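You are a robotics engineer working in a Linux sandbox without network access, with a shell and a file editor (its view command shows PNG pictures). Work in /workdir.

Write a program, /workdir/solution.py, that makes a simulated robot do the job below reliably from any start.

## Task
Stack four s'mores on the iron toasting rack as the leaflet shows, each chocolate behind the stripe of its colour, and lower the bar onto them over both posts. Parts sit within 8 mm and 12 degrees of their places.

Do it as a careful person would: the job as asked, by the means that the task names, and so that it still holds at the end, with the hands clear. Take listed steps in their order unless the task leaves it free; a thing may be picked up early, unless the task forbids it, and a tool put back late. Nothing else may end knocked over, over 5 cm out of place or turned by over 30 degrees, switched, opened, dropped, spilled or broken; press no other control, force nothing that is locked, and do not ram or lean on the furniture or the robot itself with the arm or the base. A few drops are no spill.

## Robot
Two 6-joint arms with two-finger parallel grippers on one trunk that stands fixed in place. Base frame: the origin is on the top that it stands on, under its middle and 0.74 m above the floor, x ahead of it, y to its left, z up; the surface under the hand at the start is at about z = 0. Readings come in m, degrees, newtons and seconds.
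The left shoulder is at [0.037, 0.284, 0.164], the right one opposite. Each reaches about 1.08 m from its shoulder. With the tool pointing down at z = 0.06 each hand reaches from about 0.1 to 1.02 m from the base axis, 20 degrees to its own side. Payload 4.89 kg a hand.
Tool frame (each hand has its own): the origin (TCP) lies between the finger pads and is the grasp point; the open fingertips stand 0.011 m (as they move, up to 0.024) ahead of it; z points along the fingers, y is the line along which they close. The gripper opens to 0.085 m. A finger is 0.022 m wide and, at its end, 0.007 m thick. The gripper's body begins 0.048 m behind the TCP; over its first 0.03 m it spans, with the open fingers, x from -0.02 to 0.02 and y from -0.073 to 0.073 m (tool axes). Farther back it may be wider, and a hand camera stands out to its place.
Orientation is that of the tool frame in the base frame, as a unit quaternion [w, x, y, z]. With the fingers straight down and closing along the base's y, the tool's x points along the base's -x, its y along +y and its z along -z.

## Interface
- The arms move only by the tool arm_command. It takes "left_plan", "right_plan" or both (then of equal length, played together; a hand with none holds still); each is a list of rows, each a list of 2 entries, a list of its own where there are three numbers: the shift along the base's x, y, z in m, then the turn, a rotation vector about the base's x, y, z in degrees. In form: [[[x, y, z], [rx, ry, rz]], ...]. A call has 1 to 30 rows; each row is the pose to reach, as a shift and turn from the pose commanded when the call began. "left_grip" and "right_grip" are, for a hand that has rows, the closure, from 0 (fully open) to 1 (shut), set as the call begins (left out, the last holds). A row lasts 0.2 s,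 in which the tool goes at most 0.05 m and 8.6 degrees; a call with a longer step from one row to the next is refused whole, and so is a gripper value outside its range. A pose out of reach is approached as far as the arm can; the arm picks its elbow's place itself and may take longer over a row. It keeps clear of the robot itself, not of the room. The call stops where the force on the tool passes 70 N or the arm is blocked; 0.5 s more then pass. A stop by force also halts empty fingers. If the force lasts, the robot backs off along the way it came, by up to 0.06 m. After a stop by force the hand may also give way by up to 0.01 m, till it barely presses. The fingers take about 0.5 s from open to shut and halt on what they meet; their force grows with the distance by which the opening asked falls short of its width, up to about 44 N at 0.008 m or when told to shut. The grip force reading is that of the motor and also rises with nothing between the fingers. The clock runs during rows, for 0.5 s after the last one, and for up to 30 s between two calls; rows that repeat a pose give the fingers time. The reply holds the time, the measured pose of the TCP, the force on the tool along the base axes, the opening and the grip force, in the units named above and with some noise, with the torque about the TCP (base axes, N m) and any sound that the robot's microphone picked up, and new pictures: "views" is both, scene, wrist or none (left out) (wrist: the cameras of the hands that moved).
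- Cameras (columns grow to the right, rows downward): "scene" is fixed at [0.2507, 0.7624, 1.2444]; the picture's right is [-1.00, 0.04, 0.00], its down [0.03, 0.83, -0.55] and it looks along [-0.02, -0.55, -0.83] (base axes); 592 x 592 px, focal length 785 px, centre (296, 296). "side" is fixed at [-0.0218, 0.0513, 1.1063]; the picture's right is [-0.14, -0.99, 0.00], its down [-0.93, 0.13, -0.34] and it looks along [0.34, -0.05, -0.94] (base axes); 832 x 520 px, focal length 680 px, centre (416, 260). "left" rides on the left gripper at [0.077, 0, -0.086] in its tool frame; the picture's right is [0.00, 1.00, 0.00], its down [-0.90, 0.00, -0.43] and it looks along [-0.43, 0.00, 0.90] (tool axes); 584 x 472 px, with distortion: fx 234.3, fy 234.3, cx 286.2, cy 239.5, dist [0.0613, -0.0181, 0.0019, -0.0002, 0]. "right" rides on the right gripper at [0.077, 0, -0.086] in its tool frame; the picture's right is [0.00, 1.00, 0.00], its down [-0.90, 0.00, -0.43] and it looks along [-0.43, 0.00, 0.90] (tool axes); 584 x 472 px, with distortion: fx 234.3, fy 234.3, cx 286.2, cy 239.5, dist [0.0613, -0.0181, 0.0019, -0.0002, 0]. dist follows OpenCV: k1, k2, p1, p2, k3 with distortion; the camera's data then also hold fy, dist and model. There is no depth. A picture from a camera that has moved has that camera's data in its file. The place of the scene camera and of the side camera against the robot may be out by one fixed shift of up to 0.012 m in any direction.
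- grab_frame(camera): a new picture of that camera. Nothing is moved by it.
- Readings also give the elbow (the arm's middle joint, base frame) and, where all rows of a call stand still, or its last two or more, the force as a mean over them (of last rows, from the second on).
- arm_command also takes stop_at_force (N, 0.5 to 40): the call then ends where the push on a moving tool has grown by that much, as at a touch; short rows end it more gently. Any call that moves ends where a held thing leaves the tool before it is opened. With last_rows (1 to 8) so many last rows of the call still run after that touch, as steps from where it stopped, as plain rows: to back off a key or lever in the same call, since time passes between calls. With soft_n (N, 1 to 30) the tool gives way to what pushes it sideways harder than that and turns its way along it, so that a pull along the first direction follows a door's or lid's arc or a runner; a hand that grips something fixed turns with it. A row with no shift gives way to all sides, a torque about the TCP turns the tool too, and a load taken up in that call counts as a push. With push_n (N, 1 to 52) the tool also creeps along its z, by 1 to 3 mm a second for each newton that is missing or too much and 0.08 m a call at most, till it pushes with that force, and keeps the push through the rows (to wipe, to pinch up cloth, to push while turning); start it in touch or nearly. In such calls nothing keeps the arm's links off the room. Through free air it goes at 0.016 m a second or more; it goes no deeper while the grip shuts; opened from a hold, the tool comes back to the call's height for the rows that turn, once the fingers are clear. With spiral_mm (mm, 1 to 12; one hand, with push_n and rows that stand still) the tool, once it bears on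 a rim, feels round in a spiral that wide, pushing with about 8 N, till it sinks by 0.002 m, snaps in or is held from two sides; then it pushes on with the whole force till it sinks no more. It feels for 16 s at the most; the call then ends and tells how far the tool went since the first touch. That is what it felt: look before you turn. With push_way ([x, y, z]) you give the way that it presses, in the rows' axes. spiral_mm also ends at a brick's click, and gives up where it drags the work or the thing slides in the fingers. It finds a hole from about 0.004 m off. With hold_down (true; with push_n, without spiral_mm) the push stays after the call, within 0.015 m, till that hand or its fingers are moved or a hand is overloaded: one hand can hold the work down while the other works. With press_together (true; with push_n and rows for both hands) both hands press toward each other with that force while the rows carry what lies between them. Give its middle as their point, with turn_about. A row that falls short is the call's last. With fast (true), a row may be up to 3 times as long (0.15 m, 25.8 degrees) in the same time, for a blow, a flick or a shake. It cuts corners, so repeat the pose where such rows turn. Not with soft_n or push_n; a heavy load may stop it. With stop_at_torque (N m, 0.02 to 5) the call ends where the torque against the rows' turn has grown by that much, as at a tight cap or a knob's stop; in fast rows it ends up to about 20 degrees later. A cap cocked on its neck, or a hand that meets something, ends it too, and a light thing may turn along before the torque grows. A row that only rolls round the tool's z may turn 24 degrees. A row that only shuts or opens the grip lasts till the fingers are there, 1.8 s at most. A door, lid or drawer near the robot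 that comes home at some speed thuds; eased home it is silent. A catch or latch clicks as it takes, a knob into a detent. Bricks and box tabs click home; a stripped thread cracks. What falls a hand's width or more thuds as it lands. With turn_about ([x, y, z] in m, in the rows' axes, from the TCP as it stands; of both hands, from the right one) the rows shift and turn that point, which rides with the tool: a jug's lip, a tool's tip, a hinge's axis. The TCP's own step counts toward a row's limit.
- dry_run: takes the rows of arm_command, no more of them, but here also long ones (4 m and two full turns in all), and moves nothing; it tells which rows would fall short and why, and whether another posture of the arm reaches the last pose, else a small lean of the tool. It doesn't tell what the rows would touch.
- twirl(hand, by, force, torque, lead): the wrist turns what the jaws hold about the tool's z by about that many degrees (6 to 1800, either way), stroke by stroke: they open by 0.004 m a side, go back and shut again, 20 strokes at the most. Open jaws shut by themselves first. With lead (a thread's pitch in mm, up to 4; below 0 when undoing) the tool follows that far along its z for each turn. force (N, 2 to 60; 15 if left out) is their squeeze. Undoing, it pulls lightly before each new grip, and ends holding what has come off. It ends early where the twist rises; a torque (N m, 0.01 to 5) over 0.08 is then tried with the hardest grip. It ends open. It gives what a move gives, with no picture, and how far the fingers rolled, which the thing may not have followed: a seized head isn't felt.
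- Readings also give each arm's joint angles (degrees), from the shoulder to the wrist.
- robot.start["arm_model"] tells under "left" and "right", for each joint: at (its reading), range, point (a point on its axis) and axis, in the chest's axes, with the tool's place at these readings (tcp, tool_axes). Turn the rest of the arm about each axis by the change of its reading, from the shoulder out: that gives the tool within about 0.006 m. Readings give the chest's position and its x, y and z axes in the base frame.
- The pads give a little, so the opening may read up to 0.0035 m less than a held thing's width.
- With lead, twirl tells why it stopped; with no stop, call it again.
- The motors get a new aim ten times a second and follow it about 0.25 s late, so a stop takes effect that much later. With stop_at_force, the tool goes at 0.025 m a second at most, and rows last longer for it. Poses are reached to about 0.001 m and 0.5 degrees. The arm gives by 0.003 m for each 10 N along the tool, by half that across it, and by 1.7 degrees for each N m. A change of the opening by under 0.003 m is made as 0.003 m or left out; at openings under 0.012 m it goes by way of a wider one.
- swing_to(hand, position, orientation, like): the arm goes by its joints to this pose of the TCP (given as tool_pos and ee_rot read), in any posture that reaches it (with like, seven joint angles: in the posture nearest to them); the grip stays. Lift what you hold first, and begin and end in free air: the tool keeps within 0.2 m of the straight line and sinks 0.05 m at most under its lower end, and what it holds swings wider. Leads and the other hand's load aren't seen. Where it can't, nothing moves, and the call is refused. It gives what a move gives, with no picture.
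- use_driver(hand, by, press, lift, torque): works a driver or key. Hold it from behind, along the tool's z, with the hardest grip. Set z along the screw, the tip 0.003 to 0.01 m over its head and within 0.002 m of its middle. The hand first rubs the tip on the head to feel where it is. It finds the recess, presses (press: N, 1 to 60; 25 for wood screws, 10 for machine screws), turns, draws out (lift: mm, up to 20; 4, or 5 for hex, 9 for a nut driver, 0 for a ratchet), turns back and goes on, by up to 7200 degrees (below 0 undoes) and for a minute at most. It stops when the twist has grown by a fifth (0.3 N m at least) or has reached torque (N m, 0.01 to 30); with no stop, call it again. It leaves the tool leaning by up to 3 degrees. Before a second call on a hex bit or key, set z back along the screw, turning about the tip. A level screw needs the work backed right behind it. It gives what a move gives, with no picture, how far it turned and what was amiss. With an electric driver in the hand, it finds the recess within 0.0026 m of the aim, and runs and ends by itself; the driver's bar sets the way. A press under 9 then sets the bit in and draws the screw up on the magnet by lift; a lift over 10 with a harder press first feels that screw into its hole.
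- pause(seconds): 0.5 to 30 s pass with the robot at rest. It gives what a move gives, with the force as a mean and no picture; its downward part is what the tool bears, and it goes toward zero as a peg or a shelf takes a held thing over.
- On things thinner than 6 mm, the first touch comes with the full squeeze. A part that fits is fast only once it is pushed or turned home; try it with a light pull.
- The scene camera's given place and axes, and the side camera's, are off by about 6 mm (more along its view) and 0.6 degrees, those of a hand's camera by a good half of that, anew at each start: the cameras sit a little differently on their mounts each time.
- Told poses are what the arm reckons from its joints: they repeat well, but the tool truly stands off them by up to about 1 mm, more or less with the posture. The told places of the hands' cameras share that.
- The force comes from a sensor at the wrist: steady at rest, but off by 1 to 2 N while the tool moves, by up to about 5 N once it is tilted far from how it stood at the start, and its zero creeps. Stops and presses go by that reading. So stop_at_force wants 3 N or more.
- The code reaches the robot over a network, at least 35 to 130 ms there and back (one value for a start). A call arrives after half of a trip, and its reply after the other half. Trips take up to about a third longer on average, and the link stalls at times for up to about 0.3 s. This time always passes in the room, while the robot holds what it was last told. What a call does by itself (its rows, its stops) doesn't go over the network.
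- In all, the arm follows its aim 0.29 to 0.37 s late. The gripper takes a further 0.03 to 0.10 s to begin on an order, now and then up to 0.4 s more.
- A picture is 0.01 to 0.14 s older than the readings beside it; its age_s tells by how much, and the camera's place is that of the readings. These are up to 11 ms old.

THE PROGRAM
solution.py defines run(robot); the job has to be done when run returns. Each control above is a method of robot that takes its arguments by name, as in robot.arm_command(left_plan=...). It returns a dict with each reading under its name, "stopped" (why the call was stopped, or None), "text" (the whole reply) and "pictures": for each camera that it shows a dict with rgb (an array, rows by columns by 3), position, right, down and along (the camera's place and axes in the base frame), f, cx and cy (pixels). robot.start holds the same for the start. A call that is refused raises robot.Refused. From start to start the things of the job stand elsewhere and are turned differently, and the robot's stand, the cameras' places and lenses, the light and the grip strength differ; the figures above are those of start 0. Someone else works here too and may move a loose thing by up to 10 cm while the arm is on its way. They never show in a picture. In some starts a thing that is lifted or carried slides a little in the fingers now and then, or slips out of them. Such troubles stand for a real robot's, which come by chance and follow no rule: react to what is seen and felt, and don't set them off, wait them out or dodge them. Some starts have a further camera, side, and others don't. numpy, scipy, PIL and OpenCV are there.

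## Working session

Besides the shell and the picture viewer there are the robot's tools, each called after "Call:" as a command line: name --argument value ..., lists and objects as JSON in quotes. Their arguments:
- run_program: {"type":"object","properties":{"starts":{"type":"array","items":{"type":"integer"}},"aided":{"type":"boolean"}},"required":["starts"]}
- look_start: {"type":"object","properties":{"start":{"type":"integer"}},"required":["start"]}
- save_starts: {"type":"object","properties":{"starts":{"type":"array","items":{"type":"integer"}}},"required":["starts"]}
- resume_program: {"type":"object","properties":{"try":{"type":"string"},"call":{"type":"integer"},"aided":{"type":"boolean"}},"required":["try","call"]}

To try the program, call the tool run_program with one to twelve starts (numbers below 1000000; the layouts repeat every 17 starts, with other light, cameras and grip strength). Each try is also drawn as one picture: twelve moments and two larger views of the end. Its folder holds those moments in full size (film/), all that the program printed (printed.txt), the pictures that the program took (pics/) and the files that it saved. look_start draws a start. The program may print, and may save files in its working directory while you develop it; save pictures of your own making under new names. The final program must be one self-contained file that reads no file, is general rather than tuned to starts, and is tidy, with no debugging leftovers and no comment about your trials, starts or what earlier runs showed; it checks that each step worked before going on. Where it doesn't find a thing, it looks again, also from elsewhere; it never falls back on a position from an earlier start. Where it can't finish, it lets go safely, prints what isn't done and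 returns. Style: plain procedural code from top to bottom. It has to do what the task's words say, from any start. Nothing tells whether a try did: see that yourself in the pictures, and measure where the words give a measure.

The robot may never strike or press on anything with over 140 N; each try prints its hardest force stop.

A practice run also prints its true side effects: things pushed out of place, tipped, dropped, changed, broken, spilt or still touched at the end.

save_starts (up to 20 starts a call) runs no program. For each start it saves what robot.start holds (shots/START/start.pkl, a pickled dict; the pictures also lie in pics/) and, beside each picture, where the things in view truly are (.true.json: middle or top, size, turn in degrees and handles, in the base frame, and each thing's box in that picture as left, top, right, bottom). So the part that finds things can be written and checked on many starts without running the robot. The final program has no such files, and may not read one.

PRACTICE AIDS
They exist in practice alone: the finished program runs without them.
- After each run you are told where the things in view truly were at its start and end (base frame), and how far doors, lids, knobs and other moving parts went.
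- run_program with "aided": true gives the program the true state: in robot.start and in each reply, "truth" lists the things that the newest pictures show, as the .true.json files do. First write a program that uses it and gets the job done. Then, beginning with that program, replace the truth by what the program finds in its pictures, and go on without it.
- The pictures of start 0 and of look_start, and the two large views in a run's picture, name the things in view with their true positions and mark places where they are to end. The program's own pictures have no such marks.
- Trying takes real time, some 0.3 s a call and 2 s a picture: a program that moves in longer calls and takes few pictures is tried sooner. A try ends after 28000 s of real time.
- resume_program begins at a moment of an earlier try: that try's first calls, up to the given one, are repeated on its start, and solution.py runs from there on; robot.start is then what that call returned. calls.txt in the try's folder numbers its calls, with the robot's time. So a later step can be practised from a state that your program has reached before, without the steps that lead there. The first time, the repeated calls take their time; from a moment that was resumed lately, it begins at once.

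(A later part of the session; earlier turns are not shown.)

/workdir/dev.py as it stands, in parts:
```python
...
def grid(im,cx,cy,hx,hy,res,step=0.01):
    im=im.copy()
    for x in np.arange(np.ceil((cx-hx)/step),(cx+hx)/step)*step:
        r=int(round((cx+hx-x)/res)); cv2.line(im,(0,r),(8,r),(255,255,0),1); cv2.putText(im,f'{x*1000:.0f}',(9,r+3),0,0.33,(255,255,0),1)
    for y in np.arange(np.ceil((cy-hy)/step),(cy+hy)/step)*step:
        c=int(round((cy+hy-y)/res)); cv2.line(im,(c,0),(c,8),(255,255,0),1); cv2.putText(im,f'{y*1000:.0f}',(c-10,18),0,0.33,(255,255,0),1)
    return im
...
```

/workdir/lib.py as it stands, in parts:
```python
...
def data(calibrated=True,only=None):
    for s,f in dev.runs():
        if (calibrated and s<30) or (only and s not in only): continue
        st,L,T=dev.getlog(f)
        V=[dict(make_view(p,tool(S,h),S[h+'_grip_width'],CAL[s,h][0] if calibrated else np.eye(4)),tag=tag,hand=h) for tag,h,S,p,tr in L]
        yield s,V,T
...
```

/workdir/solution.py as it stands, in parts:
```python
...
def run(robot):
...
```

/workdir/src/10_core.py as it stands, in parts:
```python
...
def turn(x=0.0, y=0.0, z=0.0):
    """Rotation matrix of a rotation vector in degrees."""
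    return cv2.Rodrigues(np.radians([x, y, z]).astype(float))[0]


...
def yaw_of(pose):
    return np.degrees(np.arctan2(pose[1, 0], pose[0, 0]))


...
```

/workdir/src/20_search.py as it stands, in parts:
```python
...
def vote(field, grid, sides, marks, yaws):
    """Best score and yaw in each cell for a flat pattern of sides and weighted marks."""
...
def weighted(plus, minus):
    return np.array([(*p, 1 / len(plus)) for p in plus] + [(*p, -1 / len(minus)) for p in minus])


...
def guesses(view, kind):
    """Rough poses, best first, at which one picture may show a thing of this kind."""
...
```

```bash
cd /workdir; cat src/20_search.py; cat lib.py; cat t.py; cat kin.py; cat base.txt
```

```text
# ---------------------------------------------------------------- finding things

def from_above(view, z, step, span=0.42):
    """The picture laid out on the level z around the camera: colours, where they hold, and the grid."""
    ticks = np.arange(-span, span, step)
    grid = np.stack(np.meshgrid(ticks + view["pose"][0, 3], ticks + view["pose"][1, 3], [z], indexing="ij"), -1)[:, :, 0]
    pixels = project(view, grid)
    return sample(view["rgb"], pixels), sample(view["free"], pixels) > 0.99, grid


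def edge_field(colours, valid):
    """Edges as a doubled angle, of length near one wherever the contrast is clear."""
    level = cv2.blur(colours, (5, 5)) + 10
    gx, gy = (cv2.Sobel(colours, -1, *order) / (8 * level) for order in ((0, 1), (1, 0)))
    energy = (gx * gx + gy * gy).mean(2)
    field = np.dstack([(gx * gx - gy * gy).mean(2), (2 * gx * gy).mean(2)]) / (energy + 0.03 ** 2)[..., None]
    return field * cv2.erode(valid.astype(np.uint8), np.ones((5, 5)))[..., None]


def mark_field(colours, valid, size, sign, contrast):
    """Marks narrower than size cells that are darker (sign -1) or lighter (1) than what surrounds them."""
    grey = sign * np.log(colours.mean(2) + 10)
    marks = cv2.morphologyEx(grey, cv2.MORPH_TOPHAT, np.ones((size, size), np.uint8))
    return np.minimum(marks / contrast, 1) * cv2.erode(valid.astype(np.uint8), np.ones((size + 2, size + 2)))


def rectangle(length, width, middle=(0, 0), count=120):
    """Points on a rectangle's sides with the angle of each side's normal."""
    corners = np.array([(1, -1), (1, 1), (-1, 1), (-1, -1), (1, -1)]) * (length / 2, width / 2) + middle
    return np.array([(*point, side * np.pi / 2) for side in range(4) for point in np.linspace(
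        corners[side], corners[side + 1], max(2, round(count * (width, length)[side % 2] / (2 * length + 2 * width))))])


def best_places(score, grid, apart, least, count):
    """Cells of the highest separate peaks of a score."""
    size = 2 * round(apart / (grid[1, 0, 0] - grid[0, 0, 0])) + 1
    rows, columns = np.nonzero((score >= cv2.dilate(score, np.ones((size, size)))) & (score > least))
    order = np.argsort(-score[rows, columns])[:count]
    return list(zip(rows[order], columns[order]))


def vote(field, grid, sides, marks, yaws):
    """Best score and yaw in each cell for a flat pattern of sides and weighted marks."""
    step = grid[1, 0, 0] - grid[0, 0, 0]
    half = int(np.linalg.norm(sides[:, :2], axis=1).max() / step) + 4
    padded = cv2.copyMakeBorder(field.astype(np.float32), half, half, half, half, cv2.BORDER_CONSTANT)
    best, best_yaw = np.full(field.shape[:2], -9, np.float32), np.zeros(field.shape[:2])
    for yaw in yaws:
        kernel = np.zeros((2 * half + 1, 2 * half + 1, 3), np.float32)
        doubled = 2 * (sides[:, 2] + np.radians(yaw))
        for channel, points, weights in ((0, sides, np.cos(doubled) / len(sides)),
                                         (1, sides, np.sin(doubled) / len(sides)), (2, marks, marks[:, 2])):
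            cells = np.round(points[:, :2] @ turn(z=yaw)[:2, :2].T / step).astype(int) + half
            np.add.at(kernel, (cells[:, 0], cells[:, 1], channel), weights)
        score = cv2.matchTemplate(padded, cv2.GaussianBlur(kernel, (0, 0), 0.6), cv2.TM_CCORR)
        best_yaw[score > best] = yaw
        best = np.maximum(best, score)
    return best, best_yaw


def weighted(plus, minus):
    return np.array([(*p, 1 / len(plus)) for p in plus] + [(*p, -1 / len(minus)) for p in minus])


def round_score(view, field, grid):
    """How well the silhouette of a standing marshmallow fits each cell."""
    step = grid[1, 0, 0] - grid[0, 0, 0]
    slant = (grid[..., :2] - view["pose"][:2, 3]) / (view["pose"][2, 3] - grid[0, 0, 2])
    cells = np.dstack(np.indices(grid.shape[:2]))
    field = cv2.GaussianBlur(field, (0, 0), 0.8)
    votes = []
    for normal in disc((0, 0, 0), 1, 24)[:, :2]:
        sweep = np.clip(4 * (slant @ normal), -1, 1)[..., None] * slant
        found = sample(field, (cells + (0.016 * normal + 0.012 * sweep) / step)[..., ::-1])
        votes.append(found @ np.float32([normal[0] ** 2 - normal[1] ** 2, 2 * normal[0] * normal[1]]))
    return np.mean(votes, 0)


def guesses(view, kind):
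    """Rough poses, best first, at which one picture may show a thing of this kind."""
    level, middle, step = {"rack": (PLATE_TOP, 0, 0.003), "bar": (0.004, 0, 0.003), "cracker": (0.0215, 0.0183, 0.00125),
                           "chocolate": (0.021, 0.0185, 0.00125), "marshmallow": (0.015, 0.015, 0.002)}[kind]
    colours, valid, grid = from_above(view, level, step, min(0.45, 1.4 * view["pose"][2, 3]))
    field = edge_field(colours, valid)
    if kind == "marshmallow":
        score, yaw = round_score(view, field, grid), np.zeros(valid.shape)
    else:
        if kind == "cracker":
            sides, yaws, look = rectangle(0.055, 0.055), np.arange(0, 90, 5), (5, -1, 0.08)
            marks = weighted(DOTS, list(product((-0.021, -0.007, 0.007, 0.021), repeat=2)))
        elif kind == "chocolate":
            sides, yaws, look = rectangle(0.039, 0.039), np.arange(0, 90, 6), (7, -1, 0.2)
            groove = np.linspace(-0.016, 0.016, 12)
            marks = weighted([(t, 0) for t in groove] + [(0, t) for t in groove],
                             list(product((-0.013, -0.007, 0.007, 0.013), repeat=2)))
        elif kind == "rack":
            sides, yaws, look = rectangle(0.39, 0.094, (0, -0.005), 300), np.arange(0, 360, 2), (7, 1, 0.3)
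            corners = [(x + a, b) for x in BAYS for a, b in product((-0.03, 0.03), repeat=2)]
            marks = weighted(corners + [(x + t, STRIPE_Y) for x in BAYS for t in np.linspace(-0.016, 0.016, 5)],
                             [(x + t, -STRIPE_Y - 0.008) for x in BAYS for t in np.linspace(-0.012, 0.012, 5)]
                             + [(x, 0) for x in BAYS])
        else:
            eyes = [(x + 0.0115 * np.cos(a), 0.0115 * np.sin(a), a) for x in POSTS for a in np.arange(0, 6.28, 0.16)]
            sides, yaws, look = np.vstack([rectangle(0.33, 0.0166, count=200), eyes]), np.arange(0, 180, 1.5), (5, -1, 0.5)
            marks = weighted([(x, 0) for x in POSTS], [(x, 0) for x in BAYS]) * (1, 1, 0.3)
        score, yaw = vote(np.dstack([field, mark_field(colours, valid, *look)]), grid, sides, marks, yaws)
    return [(score[cell], frame((*grid[cell][:2], middle), turn(z=yaw[cell])))
            for cell in best_places(score, grid, 0.02, 0.2, 2 if kind in ("rack", "bar") else 12)]
import glob
for _f in sorted(glob.glob('/workdir/src/*.py')): exec(compile(open(_f).read(),_f,'exec'))
import dev,mont,time,pickle
np.set_printoptions(precision=2,suppress=True,linewidth=170)
def tool(S,h): q=S[h+'_ee_rot']; return frame(S[h+'_tool_pos'],Rotation.from_quat([*q[1:],q[0]]).as_matrix())
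CAL=pickle.load(open('/workdir/cal.pkl','rb'))
def data(calibrated=True,only=None):
    for s,f in dev.runs():
        if (calibrated and s<30) or (only and s not in only): continue
        st,L,T=dev.getlog(f)
        V=[dict(make_view(p,tool(S,h),S[h+'_grip_width'],CAL[s,h][0] if calibrated else np.eye(4)),tag=tag,hand=h) for tag,h,S,p,tr in L]
        yield s,V,T
def draw(v,pose,shape,im=None,k=1,col=(255,0,0)):
    if im is None: im=cv2.resize(v['rgb'].astype(np.uint8),None,fx=k,fy=k,interpolation=cv2.INTER_CUBIC)
    for b,_,sp in shape:
        p,n=outline(v,pose,b,sp/2)
        for q in (project(v,apply(pose,p))+0.5)*k-0.5: cv2.circle(im,tuple(np.round(q).astype(int)),0,col,-1)
    return im
def patch(v,pose,z,hx,hy,res):
    g=np.stack(np.meshgrid(np.arange(-hx,hx,res),-np.arange(-hy,hy,res),[z]),-1)[:,:,0]
    return sample(v['rgb'],project(v,apply(pose,g))).clip(0,255).astype(np.uint8)
def crop(v,pose,shape,half=50,k=3):
    im=draw(v,pose,shape,k=k); c=(project(v,pose[:3,3])*k).astype(int); h=half*k
    im=cv2.copyMakeBorder(im,h,h,h,h,0); c=np.clip(c,0,[584*k,472*k]); return im[c[1]:c[1]+2*h,c[0]:c[0]+2*h,::-1].copy()
from lib import *
import sys
NAME={'rack':'iron','cracker':'graham','chocolate':'choc','marshmallow':'marsh'}
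for kind in ('rack','cracker','chocolate','marshmallow','bar'):
    good=[];bad=[];tt=[];miss=0
    for s,V,T in data(False,only=[19,37,44,47,35]):
        TT=[t for t in T if NAME.get(kind,'zzz') in t['name']]; seen=np.zeros(len(TT)); line=[]
        for v in V[:8]:
            t0=time.time(); G=guesses(v,kind); tt.append(time.time()-t0)
            for sc,P in G:
                d=[np.linalg.norm(P[:2,3]-t['centre'][:2]) for t in TT]
                if d and min(d)<0.016: good.append(sc); k=np.argmin(d); seen[k]=max(seen[k],sc)
                else: bad.append(sc); line.append((round(float(sc),2),*(P[:2,3]*1000).astype(int).tolist(),int(yaw_of(P))))
        print(kind,s,seen,sorted(line)[::-1][:4])
    print('   time',np.mean(tt))
import numpy as np,pickle,re,collections
from scipy.spatial.transform import Rotation as Rot
def down(yaw,tilt=0): return (Rot.from_euler('z',yaw,degrees=True)*Rot.from_euler('y',180+tilt,degrees=True)).as_matrix()
def ik(side,p,R):
    B=np.array([0.06,0.42*side,0.164]); W=np.array(p)-0.242*R[:,2]; d=W-B; r=np.hypot(*d[:2])
    if r<0.14: return None
    pan=np.arctan2(d[1],d[0])+side*np.arcsin(0.134/r)
    u=np.array([np.cos(pan),np.sin(pan),0]); n=np.array([-u[1],u[0],0]); m=-side*n
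    a=np.cross(R[:,2],n); a/=np.linalg.norm(a); W2=W-0.1*a
    s,h=(W2-B)@u,W2[2]-B[2]; L=np.hypot(s,h)
    c=(L*L-0.425**2-0.392**2)/(2*0.425*0.392)
    bend=np.degrees(np.arccos(np.clip(c,-1,1)))
    el=np.arctan2(h,s)+np.arccos(np.clip((L*L+0.425**2-0.392**2)/(2*L*0.425),-1,1))
    E=B+0.425*(np.cos(el)*u+np.sin(el)*np.array([0,0,1]))
    roll=np.degrees(np.arctan2(R[:,1]@a,-R[:,0]@a))
    return dict(B=B,W=W,W2=W2,E=E,m=m,bend=bend,L=L,roll=roll,pan=np.degrees(pan),lift=90-np.degrees(el),s=s,h=h)
import numpy as np, pickle, time, os
from scipy.spatial.transform import Rotation as Rot
S={}
LOG=[]
def R_of(q): return Rot.from_quat([q[1],q[2],q[3],q[0]])
def down(yaw,tilt=0): return Rot.from_euler('z',yaw,degrees=True)*Rot.from_euler('y',180+tilt,degrees=True)
def rows_to(h,p,R,step=0.045):
    p0=np.array(S[h+'_tool_pos']); R0=R_of(S[h+'_ee_rot'])
    d=np.array(p)-p0; rv=(R*R0.inv()).as_rotvec(degrees=True)
    n=int(max(1,np.ceil(np.linalg.norm(d)/step),np.ceil(np.linalg.norm(rv)/8)))
    return [[list(d*k/n),list(rv*k/n)] for k in range(1,n+1)]
def go(robot,h,p,R,grip=None,step=0.045,**kw):
    rows=rows_to(h,p,R,step); rows.append(rows[-1])
    if grip is not None: kw[h+'_grip']=grip
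    r=robot.arm_command(**{h+'_plan':rows},**kw); S.update(r)
    print('go',h,np.round(p,4),'->',r[h+'_tool_pos'],r['t'],r['stopped'],'F',r[h+'_force'],'w',r[h+'_grip_width'],r[h+'_grasp_force'])
    return r
def grip(robot,h,g,n=3):
    r=robot.arm_command(**{h+'_plan':[[[0,0,0],[0,0,0]]]*n,h+'_grip':g}); S.update(r)
    print('grip',h,round(g,3),'asked',round(0.085*(1-g),4),'w',r[h+'_grip_width'],r[h+'_grasp_force'],'F',r[h+'_force'],r['t'],r['stopped'])
    return r
def snap(robot,h):
    r=robot.grab_frame(camera=h)
    LOG.append((h,{k:v for k,v in S.items() if k.startswith(h)},r))
    return r
```

```bash
kill -- -$(cat /tmp/bash_jobs.1000/0fe7a9d5a045/pid); cd /workdir; cat dev.py | head -80; cat > t.py <<'E'
from lib import *
for s,V,T in data(False,only=[37]):
    for kind in ('rack','cracker','chocolate','marshmallow','bar'):
        t0=time.time(); G=guesses(V[0],kind); print(kind,time.time()-t0,flush=True)
E
timeout 200 python3 t.py
```

```text
import numpy as np, cv2, json, glob, pickle
from scipy.spatial.transform import Rotation as Rot
def load(path):
    j=json.load(open(path[:-4]+'.json'))
    p={k:(np.array(v) if isinstance(v,list) else v) for k,v in j.items()}
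    p['rgb']=cv2.imread(path)[:,:,::-1].copy()
    return p
def proj(p,X):
    X=np.asarray(X,float)
    d=X-p['position']; x=d@p['right']; y=d@p['down']; z=d@p['along']
    z=np.where(z<1e-3,np.nan,z); x=x/z; y=y/z
    if 'dist' in p:
        k1,k2,p1,p2,k3=p['dist']; r2=x*x+y*y; g=1+k1*r2+k2*r2*r2+k3*r2**3
        x,y=x*g+2*p1*x*y+p2*(r2+2*x*x), y*g+p1*(r2+2*y*y)+2*p2*x*y
        x=np.where(r2>3,np.nan,x)
    return np.stack([p['f']*x+p['cx'],p.get('fy',p['f'])*y+p['cy']],-1)
def ortho(p,cx,cy,z,hx,hy,res):
    xs=cx+hx-np.arange(int(2*hx/res))*res; ys=cy+hy-np.arange(int(2*hy/res))*res
    X=np.stack([*np.meshgrid(xs,ys,indexing='ij'),np.full((len(xs),len(ys)),z)],-1)
    uv=np.nan_to_num(proj(p,X),nan=-10).astype(np.float32)
    return cv2.remap(p['rgb'],uv[...,0],uv[...,1],cv2.INTER_CUBIC)
def grid(im,cx,cy,hx,hy,res,step=0.01):
    im=im.copy()
    for x in np.arange(np.ceil((cx-hx)/step),(cx+hx)/step)*step:
        r=int(round((cx+hx-x)/res)); cv2.line(im,(0,r),(8,r),(255,255,0),1); cv2.putText(im,f'{x*1000:.0f}',(9,r+3),0,0.33,(255,255,0),1)
    for y in np.arange(np.ceil((cy-hy)/step),(cy+hy)/step)*step:
        c=int(round((cy+hy-y)/res)); cv2.line(im,(c,0),(c,8),(255,255,0),1); cv2.putText(im,f'{y*1000:.0f}',(c-10,18),0,0.33,(255,255,0),1)
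    return im
def save(path,im): cv2.imwrite(path,np.ascontiguousarray(im[:,:,::-1]))
def ray(p,uv):
    uv=np.asarray(uv,float).reshape(-1,2)
    K=np.array([[p['f'],0,p['cx']],[0,p.get('fy',p['f']),p['cy']],[0,0,1]])
    xy=cv2.undistortPoints(uv[:,None],K,np.array(p.get('dist',np.zeros(5)),float))[:,0]
    return xy[:,:1]*p['right']+xy[:,1:]*p['down']+p['along']
def onz(p,uv,z):
    d=ray(p,uv); return p['position']+d*((z-p['position'][2])/d[:,2:])
def tri(obs):
    A=np.zeros((3,3)); b=np.zeros(3)
    for p,uv in obs:
        d=ray(p,uv)[0]; d/=np.linalg.norm(d); M=np.eye(3)-np.outer(d,d); A+=M; b+=M@p['position']
    return np.linalg.solve(A,b)
def runs():
    out=[]
    for f in sorted(glob.glob('/workdir/runs/00[56]_start*/log.pkl')):
        out.append((int(f.split('start')[1].split('/')[0]),f))
    return out
def getlog(f):
    st,L=pickle.load(open(f,'rb')); T={}
    for tag,h,S,p,tr in [('','','','',st['truth'])]+L:
        for t in tr:
            if not any(u['name']==t['name'] and np.linalg.norm(np.subtract(u['centre'],t['centre']))<0.01 for u in T.values()): T[len(T)]=t
    return st,L,list(T.values())
rack 18.125518083572388
cracker 10.408986568450928
chocolate 6.831544876098633
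marshmallow 0.6591532230377197
bar 12.069464445114136
```

```bash
cd /workdir; cat > t.py <<'E'
import cv2,numpy as np,time,scipy.fft as F
print(cv2.__version__,cv2.getNumThreads(),np.__version__)
a=np.random.rand(512,512).astype(np.float32)
def T(n,f,k=10):
    t0=time.time()
    for i in range(k): f()
    print(n,round((time.time()-t0)/k*1000,2),'ms')
T('cv dft',lambda:cv2.dft(a))
T('scipy rfft2',lambda:F.rfft2(a))
c=a.astype(np.complex64)
T('scipy fft2',lambda:F.fft2(c))
k=np.random.rand(70,70).astype(np.float32)
T('filter2D',lambda:cv2.filter2D(a,-1,k))
T('matchT',lambda:cv2.matchTemplate(a,k,cv2.TM_CCORR))
b=np.zeros((440,440),np.float32)
def f():
    b[:]+=a[3:443,7:447]
T('add',f,100)
T('mm',lambda:a@a)
M=cv2.getRotationMatrix2D((256,256),20,1)
T('warp',lambda:cv2.warpAffine(a,M,(512,512)))
T('box',lambda:cv2.blur(a,(41,1)))
E
python3 t.py
```

```text
4.12.0 2 2.3.5
cv dft 1.94 ms
scipy rfft2 3.35 ms
scipy fft2 5.94 ms
filter2D 84.1 ms
matchT 5.89 ms
add 0.13 ms
mm 3.12 ms
warp 3.89 ms
box 1.47 ms
```

```bash
cd /workdir; python3 - <<'E'
s=open('src/20_search.py').read()
old=s[s.index('def vote('):s.index('def weighted(')]
new='''def vote(field, grid, sides, marks, yaws):
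    """Best score and yaw in each cell for a flat pattern of sides and weighted marks."""
    step = grid[1, 0, 0] - grid[0, 0, 0]
    half = int(np.linalg.norm(sides[:, :2], axis=1).max() / step) + 4
    layers = [np.pad(field[..., k].astype(np.float32), half) for k in range(3)]
    best, best_yaw = np.full(field.shape[:2], -9, np.float32), np.zeros(field.shape[:2])
    for yaw in yaws:
        doubled, score = 2 * (sides[:, 2] + np.radians(yaw)), 0
        for layer, points, weights in zip(layers, (sides, sides, marks),
                                          (np.cos(doubled) / len(sides), np.sin(doubled) / len(sides), marks[:, 2])):
            kernel = np.zeros((2 * half + 1, 2 * half + 1), np.float32)
            cells = np.round(points[:, :2] @ turn(z=yaw)[:2, :2].T / step).astype(int) + half
            np.add.at(kernel, tuple(cells.T), weights)
            score = score + cv2.matchTemplate(layer, cv2.GaussianBlur(kernel, (0, 0), 0.6), cv2.TM_CCORR)
        best_yaw[score > best] = yaw
        best = np.maximum(best, score)
    return best, best_yaw


'''
open('src/20_search.py','w').write(s.replace(old,new))
E
cat > t.py <<'E'
from lib import *
import cProfile
for s,V,T in data(False,only=[37]):
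    for kind in ('rack','cracker','chocolate','marshmallow','bar'):
        t0=time.time(); G=guesses(V[0],kind); print(kind,time.time()-t0,flush=True)
    cProfile.run("guesses(V[0],'cracker')",sort='tottime')
E
timeout 200 python3 t.py | head -30
```

```text
rack 3.404012441635132
cracker 1.890510082244873
chocolate 0.9944853782653809
marshmallow 0.6506640911102295
bar 2.1341261863708496
         1274 function calls in 1.505 seconds

   Ordered by: internal time

   ncalls  tottime  percall  cumtime  percall filename:lineno(function)
       54    0.803    0.015    0.803    0.015 {matchTemplate}
        1    0.350    0.350    0.357    0.357 10_core.py:57(project)
        1    0.103    0.103    0.937    0.937 20_search.py:44(vote)
       10    0.068    0.007    0.068    0.007 {method 'reduce' of 'numpy.ufunc' objects}
        1    0.035    0.035    0.117    0.117 20_search.py:13(edge_field)
        2    0.018    0.009    0.018    0.009 {remap}
        2    0.015    0.007    0.015    0.007 shape_base.py:380(stack)
        2    0.013    0.006    0.013    0.006 _shape_base_impl.py:676(dstack)
        3    0.011    0.004    0.017    0.006 20_search.py:16(<genexpr>)
        3    0.008    0.003    0.008    0.003 {method 'copy' of 'numpy.ndarray' objects}
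       66    0.007    0.000    0.007    0.000 {Rodrigues}
        2    0.006    0.003    0.006    0.003 {Sobel}
        1    0.006    0.006    0.006    0.006 {blur}
        4    0.006    0.001    0.074    0.019 _methods.py:117(_mean)
      129    0.006    0.000    0.006    0.000 {method 'astype' of 'numpy.ndarray' objects}
       54    0.005    0.000    0.005    0.000 {GaussianBlur}
        1    0.005    0.005    0.027    0.027 20_search.py:22(mark_field)
       10    0.004    0.000    0.004    0.000 {built-in method numpy.asarray}
        1    0.004    0.004    0.004    0.004 {dilate}
        1    0.003    0.003    1.502    1.502 20_search.py:81(guesses)Exception ignored on flushing sys.stdout:
BrokenPipeError: [Errno 32] Broken pipe
```

```bash
cd /workdir; cat > t.py <<'E'
from lib import *
import sys
cv2.setNumThreads(1)
NAME={'rack':'iron','cracker':'graham','chocolate':'choc','marshmallow':'marsh'}
only=eval(sys.argv[1])
for s,V,T in data(False,only=only):
    for kind in ('rack','cracker','chocolate','marshmallow','bar'):
        TT=[t for t in T if NAME.get(kind,'zzz') in t['name']]; seen=[[] for t in TT]; line=[]
        for i,v in enumerate(V[:8]):
            G=guesses(v,kind)
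            for sc,P in G:
                d=[np.linalg.norm(P[:2,3]-t['centre'][:2]) for t in TT]
                if d and min(d)<0.016: k=np.argmin(d); seen[k].append(round(float(sc),2) if kind!='rack' else (round(float(sc),2),i,int(yaw_of(P))))
                else: line.append((round(float(sc),2),i,*(P[:2,3]*1000).astype(int).tolist(),int(yaw_of(P))))
        print(kind,s,[sorted(x)[::-1][:2] for x in seen],'| other',sorted(line)[::-1][:4],flush=True)
E
(timeout 560 python3 t.py [19,37,44,47,35,39] > o1.txt &  timeout 560 python3 t.py [24,34,41,43,48,49] > o2.txt; wait); sort o1.txt o2.txt
```

```text
bar 19 [] | other [(1.01, 2, 368, 122, 87), (0.63, 4, 364, 119, 87), (0.61, 2, 371, 170, 87), (0.58, 4, 229, 53, 90)]
bar 24 [] | other [(0.81, 4, 323, -20, 105), (0.78, 7, 328, -20, 105), (0.75, 1, 324, -21, 105), (0.73, 2, 324, -24, 105)]
bar 34 [] | other [(0.87, 4, 350, -14, 96), (0.86, 7, 343, -5, 96), (0.84, 1, 344, -5, 96), (0.74, 2, 350, -8, 96)]
bar 35 [] | other [(0.83, 2, 366, 20, 87), (0.76, 1, 357, 23, 87), (0.75, 7, 362, 25, 87), (0.7, 4, 368, 8, 87)]
bar 37 [] | other [(0.96, 1, 369, 2, 88), (0.89, 7, 366, 4, 88), (0.85, 2, 360, 2, 88), (0.75, 4, 368, 0, 88)]
bar 39 [] | other [(0.82, 4, 334, 59, 82), (0.82, 2, 329, 59, 84), (0.74, 7, 339, 59, 82), (0.68, 1, 341, 59, 82)]
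bar 41 [] | other [(0.96, 7, 326, -27, 105), (0.96, 1, 327, -26, 105), (0.79, 4, 327, -22, 105), (0.73, 2, 324, -17, 105)]
bar 43 [] | other [(0.92, 2, 369, 192, 87), (0.61, 0, 368, 195, 87), (0.59, 4, 369, 192, 87), (0.59, 2, 402, 345, 84)]
bar 44 [] | other [(0.87, 4, 322, 37, 88), (0.87, 2, 323, 38, 88), (0.8, 7, 319, 36, 88), (0.71, 1, 318, 33, 88)]
bar 47 [] | other [(0.88, 4, 339, 19, 84), (0.87, 2, 342, 18, 84), (0.77, 7, 339, 17, 84), (0.75, 1, 335, 17, 84)]
bar 48 [] | other [(0.83, 2, 362, 105, 93), (0.64, 4, 364, 94, 91), (0.64, 2, 362, 45, 91), (0.64, 1, 365, 96, 91)]
bar 49 [] | other [(0.86, 7, 350, 18, 96), (0.86, 2, 348, 18, 96), (0.76, 4, 350, 18, 96), (0.75, 1, 354, 18, 96)]
chocolate 19 [[1.56, 1.43], [1.66, 1.61], [1.49, 1.43], [1.81, 1.67]] | other [(0.9, 3, 334, -217, 0), (0.9, 1, 335, -215, 0), (0.89, 1, 359, -216, 0), (0.85, 2, 334, 406, 0)]
chocolate 24 [[1.54, 1.53], [1.76, 1.76], [1.66, 1.57], [1.76, 1.72]] | other [(1.18, 0, 428, 350, 0), (1.17, 6, 432, 350, 0), (0.95, 0, 433, 287, 0), (0.9, 1, 427, 96, 0)]
chocolate 34 [[1.67, 1.64], [1.74, 1.7], [1.66, 1.58], [1.7, 1.65]] | other [(1.22, 0, 435, 357, 0), (1.12, 6, 433, 357, 0), (1.04, 6, 418, 117, 0), (0.87, 7, 241, -245, 0)]
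chocolate 35 [[1.63, 1.59], [1.77, 1.71], [1.54, 1.5], [1.7, 1.69]] | other [(1.06, 0, 437, 284, 0), (0.96, 6, 439, 351, 0), (0.94, 4, 438, 238, 6), (0.88, 1, 424, 165, 0)]
chocolate 37 [[1.66, 1.64], [1.66, 1.61], [1.57, 1.56], [1.77, 1.68]] | other [(1.24, 6, 435, 357, 0), (0.99, 4, 238, 316, 0), (0.94, 6, 240, 311, 0), (0.9, 2, 422, 238, 0)]
chocolate 39 [[1.59, 1.57], [1.78, 1.74], [1.6, 1.59], [1.78, 1.7]] | other [(0.98, 1, 334, -277, 0), (0.89, 6, 328, 354, 0), (0.89, 1, 359, -201, 0), (0.86, 7, 242, -274, 0)]
chocolate 41 [[1.59, 1.52], [1.75, 1.74], [1.66, 1.6], [1.73, 1.68]] | other [(1.12, 6, 434, 358, 0), (0.89, 0, 432, 293, 12), (0.87, 7, 330, -249, 0), (0.86, 4, 168, 158, 78)]
chocolate 43 [[1.56, 1.44], [1.79, 1.77], [1.51, 1.42], [1.77, 0.65]] | other [(0.97, 7, 241, -116, 0), (0.87, 4, 432, 500, 0), (0.87, 1, 331, -108, 0), (0.85, 5, 244, -117, 0)]
chocolate 44 [[1.62, 1.55], [1.68, 1.65], [1.46, 1.36], [1.71, 1.54]] | other [(1.13, 6, 387, 344, 0), (0.97, 6, 199, 367, 0), (0.96, 4, 390, 357, 0), (0.83, 4, 200, 377, 0)]
chocolate 47 [[1.58, 1.58], [1.72, 1.69], [1.54, 1.45], [1.7, 1.69]] | other [(1.25, 6, 430, 359, 0), (1.0, 0, 336, 306, 0), (0.98, 6, 330, 307, 0), (0.93, 2, 337, 313, 0)]
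chocolate 48 [[1.71, 1.59], [1.73, 1.72], [1.6, 1.43], [1.8, 1.72]] | other [(1.16, 6, 430, 398, 0), (1.06, 0, 430, 398, 0), (0.97, 1, 328, -229, 0), (0.95, 2, 427, 414, 0)]
chocolate 49 [[1.66, 1.64], [1.67, 1.61], [1.65, 1.62], [1.71, 1.67]] | other [(0.99, 6, 414, 120, 0), (0.98, 6, 430, 357, 0), (0.92, 7, 247, -328, 0), (0.84, 2, 358, 373, 0)]
cracker 19 [[1.58, 1.55], [1.54, 1.54], [1.49, 1.39], [1.58, 1.47], [1.57, 1.56], [1.5, 1.42], [1.58, 1.52], [1.54, 1.48]] | other [(0.93, 0, 433, 364, 85), (0.92, 0, 275, 449, 0), (0.91, 2, 351, -159, 0), (0.9, 0, 433, 307, 85)]
cracker 24 [[1.56, 1.52], [1.57, 1.55], [1.63, 1.59], [1.6, 1.56], [1.5, 1.44], [1.55, 1.55], [1.37, 1.28], [1.37, 1.32]] | other [(1.01, 1, 433, 187, 0), (0.96, 0, 588, 58, 50), (0.95, 5, 248, -314, 0), (0.94, 2, 429, 331, 0)]
cracker 34 [[1.49, 1.48], [1.58, 1.58], [1.37, 1.35], [1.61, 1.46], [1.62, 1.5], [1.62, 1.59], [1.57, 1.45], [1.59, 1.45]] | other [(1.06, 0, 435, 345, 0), (1.03, 6, 433, 346, 5), (0.97, 0, 434, 288, 0), (0.91, 2, 553, -66, 59)]
cracker 35 [[1.55, 1.54], [1.61, 1.57], [1.53, 1.49], [1.59, 1.59], [1.5, 1.44], [1.53, 1.49], [1.42, 1.41], [1.42, 1.29]] | other [(1.0, 2, 347, 298, 85), (0.94, 6, 252, 310, 0), (0.94, 0, 438, 348, 5), (0.9, 6, 436, 349, 5)]
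cracker 37 [[1.53, 1.45], [1.61, 1.61], [1.47, 1.4], [1.5, 1.43], [1.5, 1.49], [1.63, 1.62], [1.69, 1.56], [1.66, 1.54]] | other [(1.14, 0, 429, 346, 0), (1.02, 2, 429, 327, 85), (0.99, 6, 434, 346, 5), (0.99, 0, 567, 61, 45)]
cracker 39 [[1.43, 1.4], [1.5, 1.45], [1.41, 1.4], [1.47, 1.46], [1.59, 1.58], [1.67, 1.55], [1.57, 1.48], [1.55, 1.49]] | other [(1.04, 0, 426, 393, 0), (0.99, 0, 601, 46, 50), (0.93, 0, 426, 169, 0), (0.92, 6, 424, 395, 85)]
cracker 41 [[1.57, 1.54], [1.57, 1.52], [1.6, 1.57], [1.55, 1.52], [1.47, 1.39], [1.62, 1.61], [1.54, 1.45], [1.54, 1.42]] | other [(0.98, 0, 592, 67, 50), (0.95, 1, 433, 169, 0), (0.91, 0, 434, 166, 0), (0.87, 7, 427, 170, 0)]
cracker 43 [[1.51, 1.51], [1.57, 1.11], [1.47, 1.42], [1.5], [1.65, 1.53], [1.6, 1.59], [1.46, 1.43], [1.68, 1.62]] | other [(1.06, 0, 349, 492, 0), (0.98, 6, 346, 493, 5), (0.98, 2, 435, 305, 0), (0.97, 2, 434, 476, 0)]
cracker 44 [[1.45, 1.44], [1.58, 1.55], [1.53, 1.42], [1.54, 1.45], [1.55, 1.49], [1.56, 1.53], [1.62, 1.59], [1.54, 1.46]] | other [(0.98, 4, 300, 360, 0), (0.92, 6, 384, 348, 0), (0.92, 6, 299, 389, 0), (0.92, 6, 299, 364, 85)]
cracker 47 [[1.4, 1.37], [1.55, 1.41], [1.19, 1.11], [1.4, 1.26], [1.42, 1.4], [1.59, 1.58], [1.54, 1.47], [1.59, 1.55]] | other [(1.07, 0, 434, 345, 5), (1.03, 0, 434, 288, 0), (0.96, 0, 277, 362, 0), (0.95, 2, 434, 302, 0)]
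cracker 48 [[1.63, 1.6], [1.54, 1.5], [1.49, 1.45], [1.6, 1.45], [1.47, 1.43], [1.55, 1.53], [1.39, 1.34], [1.45, 1.38]] | other [(0.9, 6, 244, 399, 5), (0.89, 7, 423, 187, 85), (0.89, 0, 426, 448, 5), (0.88, 6, 340, 413, 0)]
cracker 49 [[1.56, 1.5], [1.53, 1.52], [1.49, 1.41], [1.6, 1.56], [1.49, 1.47], [1.58, 1.51], [1.56, 1.52], [1.58, 1.49]] | other [(0.99, 2, 343, 310, 0), (0.94, 2, 430, 321, 5), (0.93, 6, 429, 343, 5), (0.93, 1, 434, 178, 0)]
marshmallow 19 [[0.79, 0.68], [0.58, 0.51], [0.57]] | other [(0.87, 7, 133, -274, 0), (0.61, 0, 347, 413, 0), (0.58, 5, 132, -273, 0), (0.55, 1, 346, -214, 0)]
marshmallow 24 [[0.75, 0.63], [0.9, 0.76], [0.9, 0.8]] | other [(0.93, 3, 440, -412, 0), (0.92, 5, 442, -412, 0), (0.73, 1, 439, -414, 0), (0.52, 4, 284, 148, 0)]
marshmallow 34 [[0.66, 0.59], [0.89, 0.87], [0.9, 0.7]] | other [(0.79, 7, 151, -239, 0), (0.62, 5, 151, -235, 0), (0.52, 0, 768, 451, 0), (0.5, 1, 342, -315, 0)]
marshmallow 35 [[0.87, 0.83], [0.88, 0.87], [0.9, 0.77]] | other [(0.87, 3, 437, -258, 0), (0.72, 1, 437, -268, 0), (0.5, 2, 377, 191, 0), (0.49, 0, 771, 449, 0)]
marshmallow 37 [[0.87, 0.83], [0.75, 0.59], [0.86, 0.84]] | other [(0.93, 3, 529, -298, 0), (0.8, 1, 529, -298, 0), (0.67, 2, 473, -166, 0), (0.56, 2, 417, 343, 0)]
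marshmallow 39 [[0.83, 0.82], [0.92, 0.81], [0.88, 0.85]] | other [(0.88, 1, 586, -254, 0), (0.59, 0, 763, 507, 0), (0.51, 6, 437, 395, 0), (0.51, 2, 414, 395, 0)]
marshmallow 41 [[0.75, 0.63], [0.85, 0.75], [0.89, 0.8]] | other [(0.9, 3, 441, -420, 0), (0.87, 5, 438, -419, 0), (0.67, 1, 439, -417, 0), (0.53, 0, 765, 459, 0)]
marshmallow 43 [[0.91, 0.89], [0.84, 0.78], [0.91, 0.87]] | other [(0.69, 5, 138, -139, 0), (0.6, 7, 138, -141, 0), (0.55, 4, 142, -145, 0), (0.49, 7, 258, -115, 0)]
marshmallow 44 [[0.6, 0.31], [0.8, 0.6], [0.85, 0.74]] | other [(0.9, 1, 517, -159, 0), (0.89, 3, 517, -155, 0), (0.64, 2, 520, -156, 0), (0.56, 0, 709, 514, 0)]
marshmallow 47 [[0.86, 0.76], [0.9, 0.79], [0.87, 0.69]] | other [(0.72, 7, 450, -66, 0), (0.7, 1, 446, -66, 0), (0.63, 3, 448, -62, 0), (0.63, 2, 451, -65, 0)]
marshmallow 48 [[0.9, 0.89], [0.89, 0.88], [0.89, 0.85]] | other [(0.76, 3, 453, -299, 0), (0.7, 1, 454, -297, 0), (0.57, 0, 742, 565, 0), (0.55, 6, 432, 453, 0)]
marshmallow 49 [[0.9, 0.77], [0.9, 0.79], [0.68, 0.64]] | other [(0.91, 3, 512, -414, 0), (0.7, 1, 513, -411, 0), (0.56, 0, 759, 457, 0), (0.51, 2, 439, 236, 0)]
rack 19 [[(1.51, 4, -90), (1.38, 7, -90)]] | other [(1.11, 7, 277, 17, -90), (1.09, 4, 274, 20, -90), (0.99, 6, 274, 182, -90), (0.93, 2, 326, 98, 88)]
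rack 24 [[(1.71, 7, 78), (1.55, 4, 78)]] | other [(1.2, 7, 130, -95, 78), (1.17, 4, 161, 51, 78), (0.92, 2, 279, -15, 104), (0.91, 2, 285, -39, 104)]
rack 34 [[(1.68, 4, -90), (1.62, 7, -90)]] | other [(1.17, 4, 251, 27, 90), (1.14, 7, 244, 33, 90), (0.96, 2, 311, -8, 96), (0.88, 2, 386, 18, -84)]
rack 35 [[(1.61, 4, -104), (1.56, 7, -104)]] | other [(1.13, 4, 218, -87, -104), (1.09, 7, 212, -76, -104), (1.01, 2, 324, -15, 88), (0.92, 0, 468, 218, -87)]
rack 37 [[(1.68, 7, -90), (1.36, 4, -90)]] | other [(1.21, 7, 276, 19, 90), (1.09, 4, 275, 12, 90), (0.79, 2, 321, -21, 90), (0.77, 2, 414, 182, 90)]
rack 39 [[(1.55, 7, -105)]] | other [(1.38, 4, 160, 35, -105), (1.12, 7, 150, -30, -105), (1.03, 4, 139, -39, -105), (0.89, 2, 284, 32, 84)]
rack 41 [[(1.61, 7, 78), (1.56, 4, 78)]] | other [(1.16, 4, 162, 58, 78), (1.15, 7, 164, 50, 78), (0.9, 2, 279, -5, 104), (0.89, 2, 288, -35, 104)]
rack 43 [[(1.63, 4, -86), (1.35, 6, -86)]] | other [(1.17, 4, 249, 162, 94), (1.07, 6, 244, 240, 94), (0.92, 7, 264, 45, -87), (0.87, 0, 332, 402, 92)]
rack 44 [[(1.52, 7, -90), (1.5, 4, -90)]] | other [(1.09, 7, 226, 129, -90), (1.02, 4, 223, 88, 90), (0.85, 1, 279, -155, 90), (0.84, 2, 284, 86, 88)]
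rack 47 [[(1.49, 7, -78), (1.11, 4, -78)]] | other [(1.06, 7, 180, 65, -78), (0.86, 2, 309, 51, 84), (0.86, 2, 303, 21, 84), (0.82, 1, 566, 65, 92)]
rack 48 [[(1.62, 7, -64), (1.55, 4, -64)]] | other [(1.21, 7, 231, -1, -64), (1.06, 4, 232, -1, -64), (0.82, 0, 409, 317, 90), (0.82, 0, 319, 302, 90)]
rack 49 [[(1.58, 4, -98), (1.57, 7, -98)]] | other [(1.13, 7, 221, 30, 82), (1.12, 4, 236, 72, -100), (1.0, 2, 312, -8, 96), (0.93, 2, 303, 63, 96)]
```

```bash
cd /workdir; cat > t.py <<'E'
from lib import *
ims=[]
for s,V,T in data(True,only=[37,47,43]):
    print(s,[v['tag']+v['hand'][0] for v in V])
    for i in (0,1,2,7):
        ims.append(V[i]['rgb'].astype(np.uint8)[:,:,::-1])
cv2.imwrite('v/a.png',cv2.resize(np.vstack([np.hstack(ims[i:i+4]) for i in (0,4,8)]),None,fx=0.8,fy=0.8,interpolation=cv2.INTER_AREA))
E
python3 t.py; cat shots/3/pics/*scene*.true.json | head -c 2500
```

```text
37 ['surveyl', 'surveyr', 'surveyl', 'surveyr', 'surveyl', 'surveyr', 'surveyl', 'surveyr', 'calibr', 'calibr', 'calibr', 'hover marshmallowr', 'hover marshmallowr', 'hover marshmallowr', 'calibl', 'calibl', 'calibl', 'hover graham crackerl', 'hover milk chocolate squarel', 'hover white chocolate squarel', 'barl', 'barl']
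43 ['surveyl', 'surveyr', 'surveyl', 'surveyr', 'surveyl', 'surveyr', 'surveyl', 'surveyr', 'calibr', 'calibr', 'calibr', 'hover marshmallowr', 'hover marshmallowr', 'hover marshmallowr', 'calibl', 'calibl', 'calibl', 'hover graham crackerl', 'hover milk chocolate squarel', 'hover white chocolate squarel', 'barl', 'barl']
47 ['surveyl', 'surveyr', 'surveyl', 'surveyr', 'surveyl', 'surveyr', 'surveyl', 'surveyr', 'calibr', 'calibr', 'calibr', 'hover marshmallowr', 'hover marshmallowr', 'hover marshmallowr', 'calibl', 'calibl', 'calibl', 'hover graham crackerl', 'hover milk chocolate squarel', 'hover white chocolate squarel', 'barl', 'barl']
{"time_s": 0.0, "things": [{"name": "iron toasting rack", "centre": [0.283, -0.019, 0.038], "size": [0.39, 0.094, 0.075], "yaw": -90.0, "tilt": 0, "foot_top_z": [0.0, 0.075], "box": [217, 222, 275, 425]}, {"name": "graham cracker", "centre": [0.346, 0.284, 0.018], "size": [0.056, 0.056, 0.006], "yaw": -96.0, "tilt": 0, "foot_top_z": [0.015, 0.022], "box": [256, 187, 283, 208]}, {"name": "graham cracker", "centre": [0.348, 0.36, 0.018], "size": [0.056, 0.056, 0.006], "yaw": -90.0, "tilt": 0, "foot_top_z": [0.015, 0.022], "box": [255, 163, 282, 183]}, {"name": "graham cracker", "centre": [0.25, 0.267, 0.018], "size": [0.056, 0.056, 0.006], "yaw": -93.0, "tilt": 0, "foot_top_z": [0.015, 0.022], "box": [209, 195, 238, 216]}, {"name": "graham cracker", "centre": [0.262, 0.364, 0.018], "size": [0.056, 0.056, 0.006], "yaw": -94.0, "tilt": 0, "foot_top_z": [0.015, 0.022], "box": [216, 164, 243, 184]}, {"name": "graham cracker", "centre": [0.341, -0.271, 0.018], "size": [0.056, 0.056, 0.006], "yaw": -92.0, "tilt": 0, "foot_top_z": [0.015, 0.022], "box": [266, 432, 303, 470]}, {"name": "graham cracker", "centre": [0.339, -0.361, 0.018], "size":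 [0.056, 0.056, 0.006], "yaw": -85.0, "tilt": 0, "foot_top_z": [0.015, 0.022], "box": [265, 488, 309, 534]}, {"name": "graham cracker", "centre": [0.259, -0.263, 0.018], "size": [0.056, 0.056, 0.006], "yaw": -95.0, "tilt": 0, "foot_top_z": [0.015, 0.022], "box": [210, 432, 250, 468]}, {"name": "graham cracker", "centre": [0.247, -0.349, 0.018], "size": [0.056, 0.056, 0.006], "yaw": -90.0, "tilt": 0, "foot_top_z": [0.015, 0.022], "box": [203, 486, 242, 529]}, {"name": "milk chocolate square", "centre": [0.435, 0.12, 0.019], "size": [0.04, 0.04, 0.007], "yaw": -90.0, "tilt": 0, "foot_top_z": [0.015, 0.022], "box": [308, 245, 331, 263]}, {"name": "white chocolate square", "centre": [0.435, 0.28, 0.019], "size": [0.04, 0.04, 0.007], "yaw": -95.0, "tilt": 0, "foot_top_z": [0.015, 0.022], "box": [302, 189, 321, 205]}, {"name": "milk chocolate square", "centre": [0.436, 0.201, 0.019], "size": [0.04, 0.04, 0.007], "yaw": -94.0, "tilt": 0, "foot_top_z": [0.015, 0.022], "box": [306, 216, 326, 232]}, {"name": "white chocolate square", "centre": [0.435, 0.34, 0.019], "size": [0.04, 0.04, 0.007], "yaw": -90.0, "tilt": 0, "foot_top_z": [0.015, 0.022], "box": [299, 170, 319, 185]}, {"name": "marshmallow", "centre": [0.43, 0.025, 0.015], "size": [0.032, 0.032, 0.03], "yaw": 9.0, "tilt": 0, "foot_top_z": [0.0, 0.03]}, {"name": "marshmallow", "
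```

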